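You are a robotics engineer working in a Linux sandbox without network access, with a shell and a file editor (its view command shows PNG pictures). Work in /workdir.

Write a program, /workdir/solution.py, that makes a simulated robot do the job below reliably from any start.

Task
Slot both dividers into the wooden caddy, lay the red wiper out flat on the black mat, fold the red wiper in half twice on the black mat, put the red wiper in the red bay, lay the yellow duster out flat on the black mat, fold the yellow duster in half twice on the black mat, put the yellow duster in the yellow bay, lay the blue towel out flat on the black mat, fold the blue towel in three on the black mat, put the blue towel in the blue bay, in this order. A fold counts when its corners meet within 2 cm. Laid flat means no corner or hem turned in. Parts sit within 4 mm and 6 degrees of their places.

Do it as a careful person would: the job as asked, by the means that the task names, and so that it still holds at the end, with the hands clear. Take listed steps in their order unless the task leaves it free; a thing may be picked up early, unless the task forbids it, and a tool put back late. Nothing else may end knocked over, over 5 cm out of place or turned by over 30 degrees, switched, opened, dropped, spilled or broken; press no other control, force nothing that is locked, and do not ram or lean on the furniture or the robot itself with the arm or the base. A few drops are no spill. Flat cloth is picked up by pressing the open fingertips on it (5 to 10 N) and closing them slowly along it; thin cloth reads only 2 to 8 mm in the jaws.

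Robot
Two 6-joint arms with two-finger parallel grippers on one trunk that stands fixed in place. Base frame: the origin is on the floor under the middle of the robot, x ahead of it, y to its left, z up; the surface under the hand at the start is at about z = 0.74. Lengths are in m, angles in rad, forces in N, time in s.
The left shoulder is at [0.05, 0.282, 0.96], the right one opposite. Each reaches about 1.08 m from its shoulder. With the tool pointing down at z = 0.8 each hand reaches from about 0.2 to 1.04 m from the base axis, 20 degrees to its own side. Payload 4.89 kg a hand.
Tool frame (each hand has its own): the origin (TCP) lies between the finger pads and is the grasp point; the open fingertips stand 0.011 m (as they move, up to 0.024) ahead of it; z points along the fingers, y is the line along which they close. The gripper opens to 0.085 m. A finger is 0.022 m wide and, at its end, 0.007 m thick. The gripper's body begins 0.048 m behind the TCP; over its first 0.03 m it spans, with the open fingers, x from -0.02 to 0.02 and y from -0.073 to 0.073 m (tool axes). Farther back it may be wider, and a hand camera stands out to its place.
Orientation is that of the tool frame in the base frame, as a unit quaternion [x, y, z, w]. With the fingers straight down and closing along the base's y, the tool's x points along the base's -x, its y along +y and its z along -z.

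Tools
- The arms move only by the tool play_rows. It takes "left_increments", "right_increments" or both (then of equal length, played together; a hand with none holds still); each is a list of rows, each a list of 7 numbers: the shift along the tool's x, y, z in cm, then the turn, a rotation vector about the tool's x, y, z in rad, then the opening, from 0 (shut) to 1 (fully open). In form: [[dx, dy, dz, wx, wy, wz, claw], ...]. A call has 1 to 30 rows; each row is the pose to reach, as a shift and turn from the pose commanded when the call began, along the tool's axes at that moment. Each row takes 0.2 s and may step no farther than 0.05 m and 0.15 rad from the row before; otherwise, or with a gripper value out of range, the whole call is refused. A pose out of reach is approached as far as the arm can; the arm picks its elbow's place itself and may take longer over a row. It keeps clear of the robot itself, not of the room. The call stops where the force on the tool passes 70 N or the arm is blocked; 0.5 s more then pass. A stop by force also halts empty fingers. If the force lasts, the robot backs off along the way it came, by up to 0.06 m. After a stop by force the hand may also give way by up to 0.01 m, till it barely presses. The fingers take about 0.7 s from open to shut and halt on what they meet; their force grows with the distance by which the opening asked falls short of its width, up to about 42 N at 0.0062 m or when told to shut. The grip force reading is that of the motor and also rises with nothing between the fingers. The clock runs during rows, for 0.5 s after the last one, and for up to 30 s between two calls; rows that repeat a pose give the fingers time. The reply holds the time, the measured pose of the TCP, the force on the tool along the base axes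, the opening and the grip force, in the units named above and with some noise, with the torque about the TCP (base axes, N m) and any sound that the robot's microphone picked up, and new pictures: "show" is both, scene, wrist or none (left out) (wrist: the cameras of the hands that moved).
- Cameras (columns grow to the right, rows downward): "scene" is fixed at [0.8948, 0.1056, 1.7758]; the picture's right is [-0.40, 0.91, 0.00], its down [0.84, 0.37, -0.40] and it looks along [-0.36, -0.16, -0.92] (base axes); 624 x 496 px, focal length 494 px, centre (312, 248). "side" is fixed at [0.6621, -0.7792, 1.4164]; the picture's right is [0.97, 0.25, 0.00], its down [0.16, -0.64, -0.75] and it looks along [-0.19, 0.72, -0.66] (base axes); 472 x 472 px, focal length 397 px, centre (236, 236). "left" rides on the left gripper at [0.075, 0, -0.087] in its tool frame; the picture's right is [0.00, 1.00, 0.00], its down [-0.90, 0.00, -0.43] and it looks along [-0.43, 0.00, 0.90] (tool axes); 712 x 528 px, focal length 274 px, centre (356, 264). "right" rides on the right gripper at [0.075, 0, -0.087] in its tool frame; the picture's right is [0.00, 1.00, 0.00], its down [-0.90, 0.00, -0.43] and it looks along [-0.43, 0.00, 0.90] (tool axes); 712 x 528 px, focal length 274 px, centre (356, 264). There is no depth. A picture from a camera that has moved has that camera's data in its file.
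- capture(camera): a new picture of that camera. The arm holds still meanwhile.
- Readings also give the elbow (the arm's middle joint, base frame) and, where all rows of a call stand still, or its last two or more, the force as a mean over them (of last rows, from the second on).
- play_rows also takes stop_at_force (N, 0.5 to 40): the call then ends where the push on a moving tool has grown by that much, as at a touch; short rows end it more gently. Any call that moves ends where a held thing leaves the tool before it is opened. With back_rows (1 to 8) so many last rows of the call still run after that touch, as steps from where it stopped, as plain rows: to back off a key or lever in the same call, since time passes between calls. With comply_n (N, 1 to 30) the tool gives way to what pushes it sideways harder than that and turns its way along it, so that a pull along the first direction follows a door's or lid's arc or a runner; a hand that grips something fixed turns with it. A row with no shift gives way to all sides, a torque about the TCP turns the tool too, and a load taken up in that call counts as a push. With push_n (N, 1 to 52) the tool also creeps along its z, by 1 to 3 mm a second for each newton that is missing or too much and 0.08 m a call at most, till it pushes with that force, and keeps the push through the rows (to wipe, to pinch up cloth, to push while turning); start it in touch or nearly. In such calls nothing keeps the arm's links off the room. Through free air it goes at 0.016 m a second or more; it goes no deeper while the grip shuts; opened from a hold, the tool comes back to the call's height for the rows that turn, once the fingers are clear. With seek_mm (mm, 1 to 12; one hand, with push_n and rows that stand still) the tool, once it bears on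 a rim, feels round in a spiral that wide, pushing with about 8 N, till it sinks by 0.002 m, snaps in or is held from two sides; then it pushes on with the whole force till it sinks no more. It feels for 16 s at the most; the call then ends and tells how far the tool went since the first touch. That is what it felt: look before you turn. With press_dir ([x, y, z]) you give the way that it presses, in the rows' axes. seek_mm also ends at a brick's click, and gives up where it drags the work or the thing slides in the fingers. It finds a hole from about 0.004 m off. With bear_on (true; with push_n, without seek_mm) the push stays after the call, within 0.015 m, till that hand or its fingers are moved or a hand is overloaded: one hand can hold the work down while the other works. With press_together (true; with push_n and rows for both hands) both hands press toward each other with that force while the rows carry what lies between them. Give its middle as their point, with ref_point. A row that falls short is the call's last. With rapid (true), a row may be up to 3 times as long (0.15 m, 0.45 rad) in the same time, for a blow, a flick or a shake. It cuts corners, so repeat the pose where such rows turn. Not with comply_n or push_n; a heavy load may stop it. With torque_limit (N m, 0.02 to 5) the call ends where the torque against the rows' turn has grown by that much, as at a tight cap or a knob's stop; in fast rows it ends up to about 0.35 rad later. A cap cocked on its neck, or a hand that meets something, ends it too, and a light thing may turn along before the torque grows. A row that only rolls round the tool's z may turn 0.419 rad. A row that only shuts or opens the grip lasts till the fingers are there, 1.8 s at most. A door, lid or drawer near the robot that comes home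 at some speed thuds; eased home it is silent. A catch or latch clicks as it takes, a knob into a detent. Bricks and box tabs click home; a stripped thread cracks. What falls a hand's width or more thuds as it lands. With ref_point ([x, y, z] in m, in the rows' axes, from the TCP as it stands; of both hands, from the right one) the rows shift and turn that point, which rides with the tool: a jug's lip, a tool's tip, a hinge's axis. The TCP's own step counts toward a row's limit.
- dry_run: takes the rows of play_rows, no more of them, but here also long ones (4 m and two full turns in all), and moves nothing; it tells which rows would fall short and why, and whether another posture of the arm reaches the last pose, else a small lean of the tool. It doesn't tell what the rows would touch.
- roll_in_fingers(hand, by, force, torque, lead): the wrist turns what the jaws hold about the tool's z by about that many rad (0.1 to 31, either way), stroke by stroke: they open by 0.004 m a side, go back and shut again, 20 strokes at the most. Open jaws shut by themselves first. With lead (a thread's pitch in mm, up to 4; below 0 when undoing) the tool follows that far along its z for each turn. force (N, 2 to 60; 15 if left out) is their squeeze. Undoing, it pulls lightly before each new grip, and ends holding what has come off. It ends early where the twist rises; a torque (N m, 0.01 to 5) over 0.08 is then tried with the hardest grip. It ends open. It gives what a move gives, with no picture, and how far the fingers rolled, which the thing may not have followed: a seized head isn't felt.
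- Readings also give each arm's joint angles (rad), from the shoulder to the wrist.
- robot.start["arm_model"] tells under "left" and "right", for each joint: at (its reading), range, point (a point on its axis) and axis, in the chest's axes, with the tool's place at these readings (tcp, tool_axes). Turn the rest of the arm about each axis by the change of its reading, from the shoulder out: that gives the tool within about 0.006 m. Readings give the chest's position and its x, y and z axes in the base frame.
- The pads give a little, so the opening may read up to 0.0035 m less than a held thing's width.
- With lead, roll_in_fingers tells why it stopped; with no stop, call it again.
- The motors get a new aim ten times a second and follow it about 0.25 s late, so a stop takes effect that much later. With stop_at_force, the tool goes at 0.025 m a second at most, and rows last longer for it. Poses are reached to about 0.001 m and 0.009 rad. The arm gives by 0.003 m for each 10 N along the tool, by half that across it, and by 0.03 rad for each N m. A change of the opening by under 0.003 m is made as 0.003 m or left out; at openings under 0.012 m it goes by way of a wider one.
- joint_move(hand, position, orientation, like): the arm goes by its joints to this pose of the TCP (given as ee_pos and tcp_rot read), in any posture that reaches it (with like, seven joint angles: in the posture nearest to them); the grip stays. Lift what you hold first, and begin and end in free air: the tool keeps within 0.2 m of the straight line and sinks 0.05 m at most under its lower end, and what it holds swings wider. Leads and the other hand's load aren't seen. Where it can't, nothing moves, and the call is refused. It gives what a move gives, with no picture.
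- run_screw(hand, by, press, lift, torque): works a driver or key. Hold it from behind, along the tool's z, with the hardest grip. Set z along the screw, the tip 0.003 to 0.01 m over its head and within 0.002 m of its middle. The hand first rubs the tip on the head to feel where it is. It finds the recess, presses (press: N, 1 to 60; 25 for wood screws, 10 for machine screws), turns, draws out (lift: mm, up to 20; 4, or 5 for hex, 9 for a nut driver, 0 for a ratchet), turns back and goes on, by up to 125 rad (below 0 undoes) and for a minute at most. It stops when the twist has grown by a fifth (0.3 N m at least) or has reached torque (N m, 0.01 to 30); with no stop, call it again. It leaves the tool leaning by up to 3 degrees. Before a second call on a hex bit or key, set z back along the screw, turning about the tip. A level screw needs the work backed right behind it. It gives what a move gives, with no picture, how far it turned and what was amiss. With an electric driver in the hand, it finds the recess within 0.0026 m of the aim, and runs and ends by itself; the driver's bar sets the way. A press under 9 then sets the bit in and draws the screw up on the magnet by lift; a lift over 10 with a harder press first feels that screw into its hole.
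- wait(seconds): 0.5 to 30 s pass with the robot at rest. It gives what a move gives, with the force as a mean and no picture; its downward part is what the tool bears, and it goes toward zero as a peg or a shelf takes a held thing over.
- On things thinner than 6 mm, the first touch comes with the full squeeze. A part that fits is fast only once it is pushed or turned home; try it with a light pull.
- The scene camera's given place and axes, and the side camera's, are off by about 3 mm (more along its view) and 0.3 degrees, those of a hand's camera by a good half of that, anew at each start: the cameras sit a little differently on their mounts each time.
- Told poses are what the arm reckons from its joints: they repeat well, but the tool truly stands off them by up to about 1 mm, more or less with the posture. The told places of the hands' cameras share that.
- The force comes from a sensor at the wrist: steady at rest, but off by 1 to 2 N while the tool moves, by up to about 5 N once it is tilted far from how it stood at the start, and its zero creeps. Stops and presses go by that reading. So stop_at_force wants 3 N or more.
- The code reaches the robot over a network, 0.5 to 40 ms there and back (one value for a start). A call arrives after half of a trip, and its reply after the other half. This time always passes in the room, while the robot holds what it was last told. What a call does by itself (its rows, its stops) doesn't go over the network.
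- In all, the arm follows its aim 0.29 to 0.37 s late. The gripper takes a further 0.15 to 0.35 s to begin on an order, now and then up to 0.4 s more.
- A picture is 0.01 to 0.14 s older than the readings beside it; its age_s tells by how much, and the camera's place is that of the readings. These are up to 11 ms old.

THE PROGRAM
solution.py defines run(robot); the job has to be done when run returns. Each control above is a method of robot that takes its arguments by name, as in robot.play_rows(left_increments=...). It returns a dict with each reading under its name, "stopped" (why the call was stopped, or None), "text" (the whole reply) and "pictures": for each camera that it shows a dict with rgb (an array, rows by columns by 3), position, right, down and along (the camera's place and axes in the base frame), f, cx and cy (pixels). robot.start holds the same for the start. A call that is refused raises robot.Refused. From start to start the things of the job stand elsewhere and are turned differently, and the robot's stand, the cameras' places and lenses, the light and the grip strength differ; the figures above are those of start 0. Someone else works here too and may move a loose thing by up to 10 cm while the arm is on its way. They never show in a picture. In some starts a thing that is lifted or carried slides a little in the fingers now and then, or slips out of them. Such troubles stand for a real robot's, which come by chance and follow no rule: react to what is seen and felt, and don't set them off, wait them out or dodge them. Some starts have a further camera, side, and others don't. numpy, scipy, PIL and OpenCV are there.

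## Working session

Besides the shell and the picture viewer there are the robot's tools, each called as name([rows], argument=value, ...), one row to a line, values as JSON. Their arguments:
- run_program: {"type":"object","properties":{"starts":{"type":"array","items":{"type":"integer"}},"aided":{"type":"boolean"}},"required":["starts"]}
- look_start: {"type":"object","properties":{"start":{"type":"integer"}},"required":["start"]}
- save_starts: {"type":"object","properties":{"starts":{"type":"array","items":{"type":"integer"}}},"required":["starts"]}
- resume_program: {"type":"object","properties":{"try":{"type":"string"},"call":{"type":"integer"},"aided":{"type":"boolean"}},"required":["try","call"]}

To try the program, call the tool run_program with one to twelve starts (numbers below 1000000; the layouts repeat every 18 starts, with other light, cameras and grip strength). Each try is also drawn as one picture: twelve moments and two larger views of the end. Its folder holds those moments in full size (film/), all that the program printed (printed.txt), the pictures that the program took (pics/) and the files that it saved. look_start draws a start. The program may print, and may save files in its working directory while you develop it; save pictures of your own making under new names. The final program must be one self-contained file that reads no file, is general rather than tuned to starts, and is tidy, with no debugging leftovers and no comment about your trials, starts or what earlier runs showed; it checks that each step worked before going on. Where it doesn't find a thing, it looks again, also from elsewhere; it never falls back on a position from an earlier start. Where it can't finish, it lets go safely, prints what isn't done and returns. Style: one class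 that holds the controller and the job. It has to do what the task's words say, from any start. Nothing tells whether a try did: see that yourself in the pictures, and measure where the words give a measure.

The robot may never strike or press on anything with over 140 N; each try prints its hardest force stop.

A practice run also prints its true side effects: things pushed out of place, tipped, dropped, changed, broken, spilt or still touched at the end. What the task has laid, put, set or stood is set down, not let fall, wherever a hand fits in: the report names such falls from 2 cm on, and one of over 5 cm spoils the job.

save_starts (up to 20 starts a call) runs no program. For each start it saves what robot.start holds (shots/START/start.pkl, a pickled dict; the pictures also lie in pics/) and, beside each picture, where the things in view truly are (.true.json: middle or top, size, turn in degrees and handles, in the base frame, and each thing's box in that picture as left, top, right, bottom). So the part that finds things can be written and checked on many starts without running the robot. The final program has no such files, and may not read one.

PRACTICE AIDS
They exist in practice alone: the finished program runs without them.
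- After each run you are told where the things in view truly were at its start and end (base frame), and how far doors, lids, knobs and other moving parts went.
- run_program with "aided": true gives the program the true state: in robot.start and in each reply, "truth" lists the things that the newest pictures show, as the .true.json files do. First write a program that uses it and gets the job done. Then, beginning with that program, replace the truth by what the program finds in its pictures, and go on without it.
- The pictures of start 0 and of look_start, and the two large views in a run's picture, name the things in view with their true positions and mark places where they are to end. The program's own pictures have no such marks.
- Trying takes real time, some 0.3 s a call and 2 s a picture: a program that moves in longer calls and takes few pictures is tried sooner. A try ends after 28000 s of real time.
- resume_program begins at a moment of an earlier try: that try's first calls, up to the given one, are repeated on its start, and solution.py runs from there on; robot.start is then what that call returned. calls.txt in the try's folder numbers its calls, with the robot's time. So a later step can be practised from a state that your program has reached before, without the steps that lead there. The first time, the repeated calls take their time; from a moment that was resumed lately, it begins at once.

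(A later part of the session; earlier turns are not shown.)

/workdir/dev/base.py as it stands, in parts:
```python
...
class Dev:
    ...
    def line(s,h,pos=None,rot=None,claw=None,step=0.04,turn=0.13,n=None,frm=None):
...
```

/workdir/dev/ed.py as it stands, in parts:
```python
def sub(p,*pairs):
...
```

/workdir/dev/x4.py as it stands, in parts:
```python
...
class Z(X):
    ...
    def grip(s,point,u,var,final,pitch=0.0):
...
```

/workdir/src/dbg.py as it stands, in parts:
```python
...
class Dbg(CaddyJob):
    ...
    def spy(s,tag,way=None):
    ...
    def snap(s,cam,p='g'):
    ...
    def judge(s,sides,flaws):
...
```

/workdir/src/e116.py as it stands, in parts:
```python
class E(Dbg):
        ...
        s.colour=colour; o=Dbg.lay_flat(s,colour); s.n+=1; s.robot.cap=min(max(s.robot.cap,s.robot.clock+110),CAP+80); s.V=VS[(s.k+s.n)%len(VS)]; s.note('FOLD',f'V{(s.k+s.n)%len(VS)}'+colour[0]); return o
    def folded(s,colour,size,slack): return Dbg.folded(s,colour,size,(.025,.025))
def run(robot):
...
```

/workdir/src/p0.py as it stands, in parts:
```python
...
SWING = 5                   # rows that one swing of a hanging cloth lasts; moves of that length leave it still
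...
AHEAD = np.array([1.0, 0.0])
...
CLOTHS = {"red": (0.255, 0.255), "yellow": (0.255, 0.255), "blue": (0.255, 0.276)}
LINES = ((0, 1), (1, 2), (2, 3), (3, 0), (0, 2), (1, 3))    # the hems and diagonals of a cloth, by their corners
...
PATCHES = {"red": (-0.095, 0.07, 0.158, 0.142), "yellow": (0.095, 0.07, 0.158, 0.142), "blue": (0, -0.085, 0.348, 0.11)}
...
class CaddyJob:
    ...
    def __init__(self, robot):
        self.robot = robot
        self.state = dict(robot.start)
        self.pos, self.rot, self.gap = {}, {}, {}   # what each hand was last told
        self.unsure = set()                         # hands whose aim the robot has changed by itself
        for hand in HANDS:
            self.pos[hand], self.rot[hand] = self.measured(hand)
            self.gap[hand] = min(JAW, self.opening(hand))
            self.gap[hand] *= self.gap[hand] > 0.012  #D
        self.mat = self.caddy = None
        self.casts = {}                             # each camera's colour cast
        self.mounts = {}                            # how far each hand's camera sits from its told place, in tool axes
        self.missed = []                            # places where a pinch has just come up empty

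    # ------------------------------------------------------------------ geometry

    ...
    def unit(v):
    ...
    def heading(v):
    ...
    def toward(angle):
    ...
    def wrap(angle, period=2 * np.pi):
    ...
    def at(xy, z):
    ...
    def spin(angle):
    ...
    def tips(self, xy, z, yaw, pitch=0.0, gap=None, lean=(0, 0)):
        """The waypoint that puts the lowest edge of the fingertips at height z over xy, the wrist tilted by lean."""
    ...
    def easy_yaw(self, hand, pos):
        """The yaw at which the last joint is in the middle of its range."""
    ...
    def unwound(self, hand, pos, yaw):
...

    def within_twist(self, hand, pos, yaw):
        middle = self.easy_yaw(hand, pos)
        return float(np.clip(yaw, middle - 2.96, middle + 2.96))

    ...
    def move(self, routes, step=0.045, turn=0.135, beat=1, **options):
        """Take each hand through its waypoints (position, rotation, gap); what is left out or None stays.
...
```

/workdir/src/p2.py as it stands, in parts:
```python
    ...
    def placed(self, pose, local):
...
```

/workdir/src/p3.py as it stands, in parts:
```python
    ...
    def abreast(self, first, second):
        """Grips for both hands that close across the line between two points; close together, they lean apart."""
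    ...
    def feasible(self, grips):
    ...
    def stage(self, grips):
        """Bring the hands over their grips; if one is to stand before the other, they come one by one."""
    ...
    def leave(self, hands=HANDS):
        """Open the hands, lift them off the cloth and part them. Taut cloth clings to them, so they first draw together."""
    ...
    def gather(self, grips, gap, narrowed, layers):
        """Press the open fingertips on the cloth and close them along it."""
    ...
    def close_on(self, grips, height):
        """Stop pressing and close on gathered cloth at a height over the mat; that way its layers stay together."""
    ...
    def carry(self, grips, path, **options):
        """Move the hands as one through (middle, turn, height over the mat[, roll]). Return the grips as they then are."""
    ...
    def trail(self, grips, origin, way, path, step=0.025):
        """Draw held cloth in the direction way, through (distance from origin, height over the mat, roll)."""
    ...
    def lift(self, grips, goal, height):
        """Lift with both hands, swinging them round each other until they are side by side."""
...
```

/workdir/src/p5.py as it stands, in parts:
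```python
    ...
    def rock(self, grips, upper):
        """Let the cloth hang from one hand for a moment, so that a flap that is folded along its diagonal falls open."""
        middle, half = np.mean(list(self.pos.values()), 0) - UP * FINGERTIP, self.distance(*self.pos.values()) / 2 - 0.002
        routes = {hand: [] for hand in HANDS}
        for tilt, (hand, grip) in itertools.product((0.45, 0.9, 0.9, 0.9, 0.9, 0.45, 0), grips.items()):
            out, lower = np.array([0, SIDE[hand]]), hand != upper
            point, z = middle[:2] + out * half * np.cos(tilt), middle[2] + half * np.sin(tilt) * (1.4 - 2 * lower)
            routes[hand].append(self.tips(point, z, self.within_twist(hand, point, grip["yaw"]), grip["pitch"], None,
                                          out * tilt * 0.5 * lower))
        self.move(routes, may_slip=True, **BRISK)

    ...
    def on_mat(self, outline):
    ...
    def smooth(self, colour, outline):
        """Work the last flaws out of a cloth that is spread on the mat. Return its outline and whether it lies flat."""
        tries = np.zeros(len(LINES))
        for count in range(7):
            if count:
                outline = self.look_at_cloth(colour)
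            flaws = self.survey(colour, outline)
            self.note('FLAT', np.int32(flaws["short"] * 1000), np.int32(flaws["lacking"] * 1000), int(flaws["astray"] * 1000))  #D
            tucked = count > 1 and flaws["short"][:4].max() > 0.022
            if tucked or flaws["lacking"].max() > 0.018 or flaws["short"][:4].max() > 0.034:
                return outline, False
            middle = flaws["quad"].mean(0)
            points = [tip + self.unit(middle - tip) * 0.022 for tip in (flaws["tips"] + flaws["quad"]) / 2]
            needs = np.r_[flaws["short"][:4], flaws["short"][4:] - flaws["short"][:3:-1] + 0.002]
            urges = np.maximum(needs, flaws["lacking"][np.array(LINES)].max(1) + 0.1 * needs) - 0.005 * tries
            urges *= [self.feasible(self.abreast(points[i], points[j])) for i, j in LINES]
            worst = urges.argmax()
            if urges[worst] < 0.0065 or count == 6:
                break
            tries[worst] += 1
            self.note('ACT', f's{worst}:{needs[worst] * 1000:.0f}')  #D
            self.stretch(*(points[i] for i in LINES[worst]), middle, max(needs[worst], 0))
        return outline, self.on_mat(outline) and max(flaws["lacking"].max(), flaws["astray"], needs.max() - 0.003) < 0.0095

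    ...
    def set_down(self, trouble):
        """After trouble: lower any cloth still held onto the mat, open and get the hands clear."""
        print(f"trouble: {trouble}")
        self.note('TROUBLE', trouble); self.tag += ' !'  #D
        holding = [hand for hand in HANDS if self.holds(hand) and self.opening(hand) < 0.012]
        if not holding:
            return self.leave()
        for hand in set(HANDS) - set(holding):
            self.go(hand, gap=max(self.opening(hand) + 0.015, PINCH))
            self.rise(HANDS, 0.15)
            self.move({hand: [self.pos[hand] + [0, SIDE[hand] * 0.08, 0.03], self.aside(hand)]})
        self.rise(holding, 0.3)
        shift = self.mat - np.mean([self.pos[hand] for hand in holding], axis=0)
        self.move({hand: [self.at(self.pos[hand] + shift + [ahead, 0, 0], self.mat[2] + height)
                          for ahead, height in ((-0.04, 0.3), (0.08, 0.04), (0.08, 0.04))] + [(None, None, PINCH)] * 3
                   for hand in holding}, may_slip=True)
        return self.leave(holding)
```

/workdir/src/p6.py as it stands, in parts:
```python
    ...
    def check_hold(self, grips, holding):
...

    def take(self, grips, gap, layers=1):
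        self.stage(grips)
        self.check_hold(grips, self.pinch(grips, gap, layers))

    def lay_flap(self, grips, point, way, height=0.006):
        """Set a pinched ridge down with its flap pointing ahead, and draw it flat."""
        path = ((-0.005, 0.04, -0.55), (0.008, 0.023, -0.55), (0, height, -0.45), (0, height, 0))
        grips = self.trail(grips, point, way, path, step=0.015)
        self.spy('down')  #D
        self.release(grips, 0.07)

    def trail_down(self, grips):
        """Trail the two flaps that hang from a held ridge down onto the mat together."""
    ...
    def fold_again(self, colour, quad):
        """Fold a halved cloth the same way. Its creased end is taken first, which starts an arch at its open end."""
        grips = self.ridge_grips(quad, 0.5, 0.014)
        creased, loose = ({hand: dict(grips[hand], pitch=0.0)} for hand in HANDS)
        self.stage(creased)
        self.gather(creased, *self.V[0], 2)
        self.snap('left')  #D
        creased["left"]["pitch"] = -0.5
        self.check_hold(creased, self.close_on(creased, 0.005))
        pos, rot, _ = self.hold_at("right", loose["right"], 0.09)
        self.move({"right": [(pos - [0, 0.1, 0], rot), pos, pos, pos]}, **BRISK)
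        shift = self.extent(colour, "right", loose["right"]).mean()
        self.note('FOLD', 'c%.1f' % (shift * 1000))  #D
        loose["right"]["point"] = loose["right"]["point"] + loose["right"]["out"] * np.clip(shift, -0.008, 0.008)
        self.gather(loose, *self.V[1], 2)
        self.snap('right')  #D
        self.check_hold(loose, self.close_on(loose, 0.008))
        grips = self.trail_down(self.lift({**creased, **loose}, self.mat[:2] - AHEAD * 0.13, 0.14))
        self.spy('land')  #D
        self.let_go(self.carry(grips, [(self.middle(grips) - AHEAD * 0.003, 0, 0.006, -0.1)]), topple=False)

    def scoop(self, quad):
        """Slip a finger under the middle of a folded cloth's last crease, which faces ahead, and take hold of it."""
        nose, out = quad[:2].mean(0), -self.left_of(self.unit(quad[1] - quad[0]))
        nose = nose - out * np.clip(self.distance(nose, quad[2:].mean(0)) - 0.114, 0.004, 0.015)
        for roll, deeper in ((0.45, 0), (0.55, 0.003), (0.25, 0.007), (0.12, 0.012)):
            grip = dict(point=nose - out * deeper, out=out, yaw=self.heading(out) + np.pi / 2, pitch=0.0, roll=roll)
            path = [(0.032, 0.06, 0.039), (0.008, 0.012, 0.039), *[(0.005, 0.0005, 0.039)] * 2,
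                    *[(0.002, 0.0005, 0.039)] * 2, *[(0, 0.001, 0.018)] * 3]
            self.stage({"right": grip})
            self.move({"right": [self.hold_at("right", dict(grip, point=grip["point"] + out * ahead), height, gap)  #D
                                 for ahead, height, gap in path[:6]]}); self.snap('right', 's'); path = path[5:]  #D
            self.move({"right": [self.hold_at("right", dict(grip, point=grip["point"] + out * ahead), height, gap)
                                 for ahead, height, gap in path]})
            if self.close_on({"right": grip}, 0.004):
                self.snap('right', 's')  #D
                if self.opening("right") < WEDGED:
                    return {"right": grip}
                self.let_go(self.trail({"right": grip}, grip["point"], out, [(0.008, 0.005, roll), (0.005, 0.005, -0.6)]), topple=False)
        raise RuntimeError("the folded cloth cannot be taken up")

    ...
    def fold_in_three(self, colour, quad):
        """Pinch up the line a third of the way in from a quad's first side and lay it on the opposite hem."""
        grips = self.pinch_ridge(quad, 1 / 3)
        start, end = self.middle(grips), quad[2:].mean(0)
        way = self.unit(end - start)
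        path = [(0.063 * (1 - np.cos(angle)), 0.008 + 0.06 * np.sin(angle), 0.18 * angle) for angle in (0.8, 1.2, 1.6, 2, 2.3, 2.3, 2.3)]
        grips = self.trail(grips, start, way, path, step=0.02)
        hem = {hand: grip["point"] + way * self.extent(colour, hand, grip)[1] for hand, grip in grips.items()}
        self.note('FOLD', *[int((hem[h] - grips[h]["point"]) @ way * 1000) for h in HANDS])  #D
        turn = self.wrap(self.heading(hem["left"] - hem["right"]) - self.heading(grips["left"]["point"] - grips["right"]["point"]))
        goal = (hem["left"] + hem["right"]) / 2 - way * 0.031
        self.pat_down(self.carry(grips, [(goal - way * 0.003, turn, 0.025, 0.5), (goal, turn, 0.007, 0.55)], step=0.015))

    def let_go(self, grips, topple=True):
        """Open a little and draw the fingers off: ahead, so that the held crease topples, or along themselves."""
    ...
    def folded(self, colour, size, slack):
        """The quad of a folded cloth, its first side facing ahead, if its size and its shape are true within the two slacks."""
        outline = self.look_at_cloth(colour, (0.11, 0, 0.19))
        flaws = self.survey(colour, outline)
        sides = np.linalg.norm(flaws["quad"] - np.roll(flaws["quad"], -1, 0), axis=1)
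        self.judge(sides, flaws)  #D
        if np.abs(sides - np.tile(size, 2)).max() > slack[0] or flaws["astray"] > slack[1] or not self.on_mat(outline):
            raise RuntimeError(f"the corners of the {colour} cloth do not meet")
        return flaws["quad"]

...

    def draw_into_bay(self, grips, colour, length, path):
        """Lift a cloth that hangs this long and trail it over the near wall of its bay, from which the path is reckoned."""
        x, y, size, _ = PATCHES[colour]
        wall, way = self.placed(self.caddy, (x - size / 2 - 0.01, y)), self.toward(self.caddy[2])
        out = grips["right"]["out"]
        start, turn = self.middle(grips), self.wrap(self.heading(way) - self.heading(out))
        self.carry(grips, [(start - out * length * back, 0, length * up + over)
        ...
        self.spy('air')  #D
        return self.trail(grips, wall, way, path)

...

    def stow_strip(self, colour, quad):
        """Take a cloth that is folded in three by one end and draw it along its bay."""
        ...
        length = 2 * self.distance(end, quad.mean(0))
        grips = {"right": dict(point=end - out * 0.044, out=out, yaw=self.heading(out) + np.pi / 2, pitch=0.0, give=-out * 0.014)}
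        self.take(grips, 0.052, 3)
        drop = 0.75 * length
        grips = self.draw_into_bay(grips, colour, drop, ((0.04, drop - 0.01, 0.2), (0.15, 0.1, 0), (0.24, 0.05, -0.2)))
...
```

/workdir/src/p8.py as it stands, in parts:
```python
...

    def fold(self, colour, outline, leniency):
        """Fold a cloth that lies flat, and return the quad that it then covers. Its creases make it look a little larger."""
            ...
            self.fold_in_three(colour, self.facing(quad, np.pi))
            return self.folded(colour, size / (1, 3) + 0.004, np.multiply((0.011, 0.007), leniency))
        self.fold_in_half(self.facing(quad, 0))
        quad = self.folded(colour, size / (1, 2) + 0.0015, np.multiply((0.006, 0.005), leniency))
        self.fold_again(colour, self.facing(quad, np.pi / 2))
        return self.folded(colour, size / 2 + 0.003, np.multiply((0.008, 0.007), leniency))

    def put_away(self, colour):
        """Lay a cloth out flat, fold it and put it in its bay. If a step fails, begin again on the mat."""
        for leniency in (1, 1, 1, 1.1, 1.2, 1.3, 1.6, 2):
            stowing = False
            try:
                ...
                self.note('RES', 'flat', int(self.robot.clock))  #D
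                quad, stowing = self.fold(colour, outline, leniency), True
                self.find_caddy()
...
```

```bash
cd /workdir; cp -r src /tmp/src_bak5; python3 - <<'E'
import sys; sys.path.insert(0,'dev')
from ed import sub
sub('p0.py','''    def within_twist(self, hand, pos, yaw):
        middle = self.easy_yaw(hand, pos)
        return float(np.clip(yaw, middle - 2.96, middle + 2.96))''','''    def within_twist(self, hand, pos, yaw, most=2.96):
        middle = self.easy_yaw(hand, pos)
        return float(np.clip(yaw, middle - most, middle + most))''',
'''has just come up empty
''','''has just come up empty
        self.leniency = 1                           # grows while a cloth has to be folded again and again
''')
sub('p5.py','''            routes[hand].append(self.tips(point, z, self.within_twist(hand, point, grip["yaw"]), grip["pitch"], None,
                                          out * tilt * 0.5 * lower))''','''            yaw = self.within_twist(hand, point, grip["yaw"], 2.96 - 0.4 * tilt * lower)
            routes[hand].append(self.tips(point, z, yaw, grip["pitch"], None, out * tilt * 0.5 * lower))''',
'flaws["lacking"].max() > 0.018','flaws["lacking"].max() > (0.018 if count > 1 else 0.024)',
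'''            points = [tip + self.unit(middle - tip) * 0.022 for tip in (flaws["tips"] + flaws["quad"]) / 2]
''','''            pleated = (flaws["lacking"] > 0.009) * (count > 0)      # such a corner is drawn out by its very tip
            points = [tip + self.unit(middle - tip) * inset
                      for tip, inset in zip(flaws["tips"], np.where(pleated, 0.005, 0.022 - flaws["lacking"] / 2))]
''',
'''            urges = np.maximum(needs, flaws["lacking"][np.array(LINES)].max(1) + 0.1 * needs) - 0.005 * tries
            urges *= [self.feasible(self.abreast(points[i], points[j])) for i, j in LINES]
''','''            amounts = np.maximum(needs, flaws["lacking"][np.array(LINES)].max(1) + 0.1 * needs)
            urges = (amounts - 0.005 * tries) * [self.feasible(self.abreast(points[i], points[j])) for i, j in LINES]
''','middle, max(needs[worst], 0))','middle, amounts[worst])',
('        self.move({hand: [self.at(self.pos[hand] + shift + [ahead','        return self.leave(holding)'),
'''        routes = {hand: [] for hand in holding}
        for hand, (ahead, height) in itertools.product(holding, ((-0.04, 0.3), (0.08, 0.04))):
            pos = self.at(self.pos[hand] + shift + [ahead, 0, 0], self.mat[2] + height)
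            yaw = self.unwound(hand, self.pos[hand], self.yaw(self.rot[hand]))
            routes[hand].append((pos, self.spin(self.within_twist(hand, pos, yaw, 2.5) - yaw) * self.rot[hand]))
        self.move(routes, may_slip=True)
''')
sub('p6.py',
'''        grips = self.trail_down(self.lift({**creased, **loose}, self.mat[:2] - AHEAD * 0.13, 0.14))
        self.spy('land')  #D
        self.let_go(self.carry(grips, [(self.middle(grips) - AHEAD * 0.003, 0, 0.006, -0.1)]), topple=False)
''','''        self.lay_packet(self.lift({**creased, **loose}, self.mat[:2] - AHEAD * 0.13, 0.14))

    def lay_packet(self, grips):
        """Lay a twice folded cloth on the mat, with its last crease standing up for the fingers to get under."""
        grips = self.trail_down(grips)
        self.let_go(self.carry(grips, [(self.middle(grips) - AHEAD * 0.003, 0, 0.006, -0.1)]), topple=False)
''',
'''which faces ahead, and take hold of it."""''','''which faces ahead, and take hold of it.

        Return the grips, and whether they took hold at the first try.
        """''',
'''                    return {"right": grip}
''','''                    return {"right": grip}, not deeper
''',
'way * 0.031','way * 0.024',
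'''        self.judge(sides, flaws)  #D
        if np.abs(sides - np.tile(size, 2)).max() > slack[0] or flaws["astray"] > slack[1] or not self.on_mat(outline):''',
'''        self.judge(sides, flaws)  #D
        errors = np.abs(sides - np.tile(size, 2)).max(), flaws["astray"]
        if np.any(errors > np.multiply(slack, self.leniency)) or not self.on_mat(outline):''',
('    def draw_into_bay','    def stow_strip'),
'''    def hang_at(self, grips, length, point, way):
        """Lift a held cloth that hangs this long, and bring it over a point from which it can trail the given way."""
        out = grips["right"]["out"]
        start, turn = self.middle(grips), self.wrap(self.heading(way) - self.heading(out))
        self.carry(grips, [(start - out * length * back, 0, length * up + over)
                           for back, up, over in ((0.1, 0.5, 0), (0.7, 1, 0), (0.8, 1, 0.065))], step=0.03)
        return self.carry(grips, [(point, turn, length + over, 0.45) for over in (0.065, 0.025)], beat=SWING)

    def draw_into_bay(self, grips, colour, length, path):
        """Trail a held cloth over the near wall of its bay, from which the path is reckoned."""
        x, y, size, _ = PATCHES[colour]
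        wall, way = self.placed(self.caddy, (x - size / 2 - 0.01, y)), self.toward(self.caddy[2])
        grips = self.hang_at(grips, length, wall - way * 0.05, way)
        self.spy('air')  #D
        return self.trail(grips, wall, way, path)

    def stow_packet(self, colour, quad):
        """Put a twice folded cloth in its bay. It is first lifted and laid down again, so that its layers spring into line."""
        for count in range(4):
            grips, at_once = self.scoop(quad)
            if count and at_once:
                break
            self.lay_packet(self.hang_at(grips, 0.112, self.mat[:2] - AHEAD * 0.14, AHEAD))
            quad = self.folded(colour, np.divide(CLOTHS[colour], 2) + 0.003, (0.011, 0.008))
        else:
            grips, _ = self.scoop(quad)
        path = ((-0.025, 0.122, 0.5), (0.02, 0.1, 0.5), (0.07, 0.06, 0.5), (0.11, 0.024, 0.42), (0.126, 0.009, 0.27))
        self.let_go(self.draw_into_bay(grips, colour, 0.112, path), topple=False)

''',
('        grips = {"right": dict(point=end - out * 0.044','        drop = 0.75'),
'''        grips = {"right": dict(point=end - out * 0.043, out=out, yaw=self.heading(out) + np.pi / 2, pitch=0.0)}
        self.stage(grips)
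        self.gather(grips, *self.V[2], 3)
        self.snap('right')  #D
        self.check_hold(grips, self.close_on(grips, 0.005))
''',
('    def take(','    def lay_flap'),'')
sub('p8.py','def fold(self, colour, outline, leniency):','def fold(self, colour, outline):',
'np.multiply((0.011, 0.007), leniency)','(0.012, 0.008)','np.multiply((0.006, 0.005), leniency)','(0.008, 0.006)','np.multiply((0.008, 0.007), leniency)','(0.018, 0.012)',
'for leniency in','for self.leniency in','self.fold(colour, outline, leniency)','self.fold(colour, outline)')
sub('p8.py','''        for self.leniency in (1, 1, 1, 1.1, 1.2, 1.3, 1.6, 2):
            stowing = False''','''        for leniency in (1, 1, 1, 1.1, 1.2, 1.3, 1.6, 2):
            self.leniency, stowing = leniency, False''')
E
sed -i 's/(.025,.025)/(.022,.02)/' src/e116.py
sh dev/v.sh e116.py CAP=620 "ORDER=lambda k:[['blue','yellow','red'],['yellow','blue','red'],['blue','red','yellow']][k%3]" "VS=[((.042,.014),(.043,.026),(.043,.016)),((.042,.014),(.043,.018),(.054,.024))]"; python3 src/fake.py 7 14 17; grep -c . /tmp/f/log.txt; grep -E "RES|FOLD" /tmp/f/log.txt | cut -c1-80 | head -20
```

```text
7 700 P; P; s1:11; s5:12; s0:16; S; Sh249; P; P; P; s2:7; s0:14; s5:15; S; Sh249; P; P; P; s3:9; s0:8; s1:13 set()
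14 624 S; Sh249; P; P; P; s5:14; S; Sh249; P; P; P; P; P {'reach left drag_down/release'}
17 665 S; Sh249; P; P; P; s4:27; s5:9; S; Sh249; P; P; P; P; P; s3:11; s5:10 {'reach left release/rise', 'reach left spread_out/drag_down', 'reach left lay_flat/look_at_cloth', 'reach left drag_down/release', 'touch press/approach'}
497
  * FOLD V0b
  * RES flat 168
  * FOLD 50 82
  * FOLD Q279/89/278/90 a1 o3.0/3.0 
  * FOLD BAY o3.0 
  * RES stowed 226
  * FOLD V1r
  * RES flat 354
  * FOLD Q255/129/254/128 a0 o3.0/3.0 d251 F0? 
  * FOLD c3.0
  * FOLD Q130/130/130/130 a1 o3.0 o3.0 
  * FOLD Q130/130/130/130 a1 o3.0 
  * FOLD BAY o3.0 
  * RES stowed 469
  * FOLD V0y
  * RES flat 555
  * FOLD Q255/129/255/129 a1 o3.0/3.0 d261 F0? 
  * FOLD c3.3
  * FOLD Q131/130/130/131 a1 o3.0 o3.0 
  * FOLD Q131/130/130/131 a1 o3.0 
```

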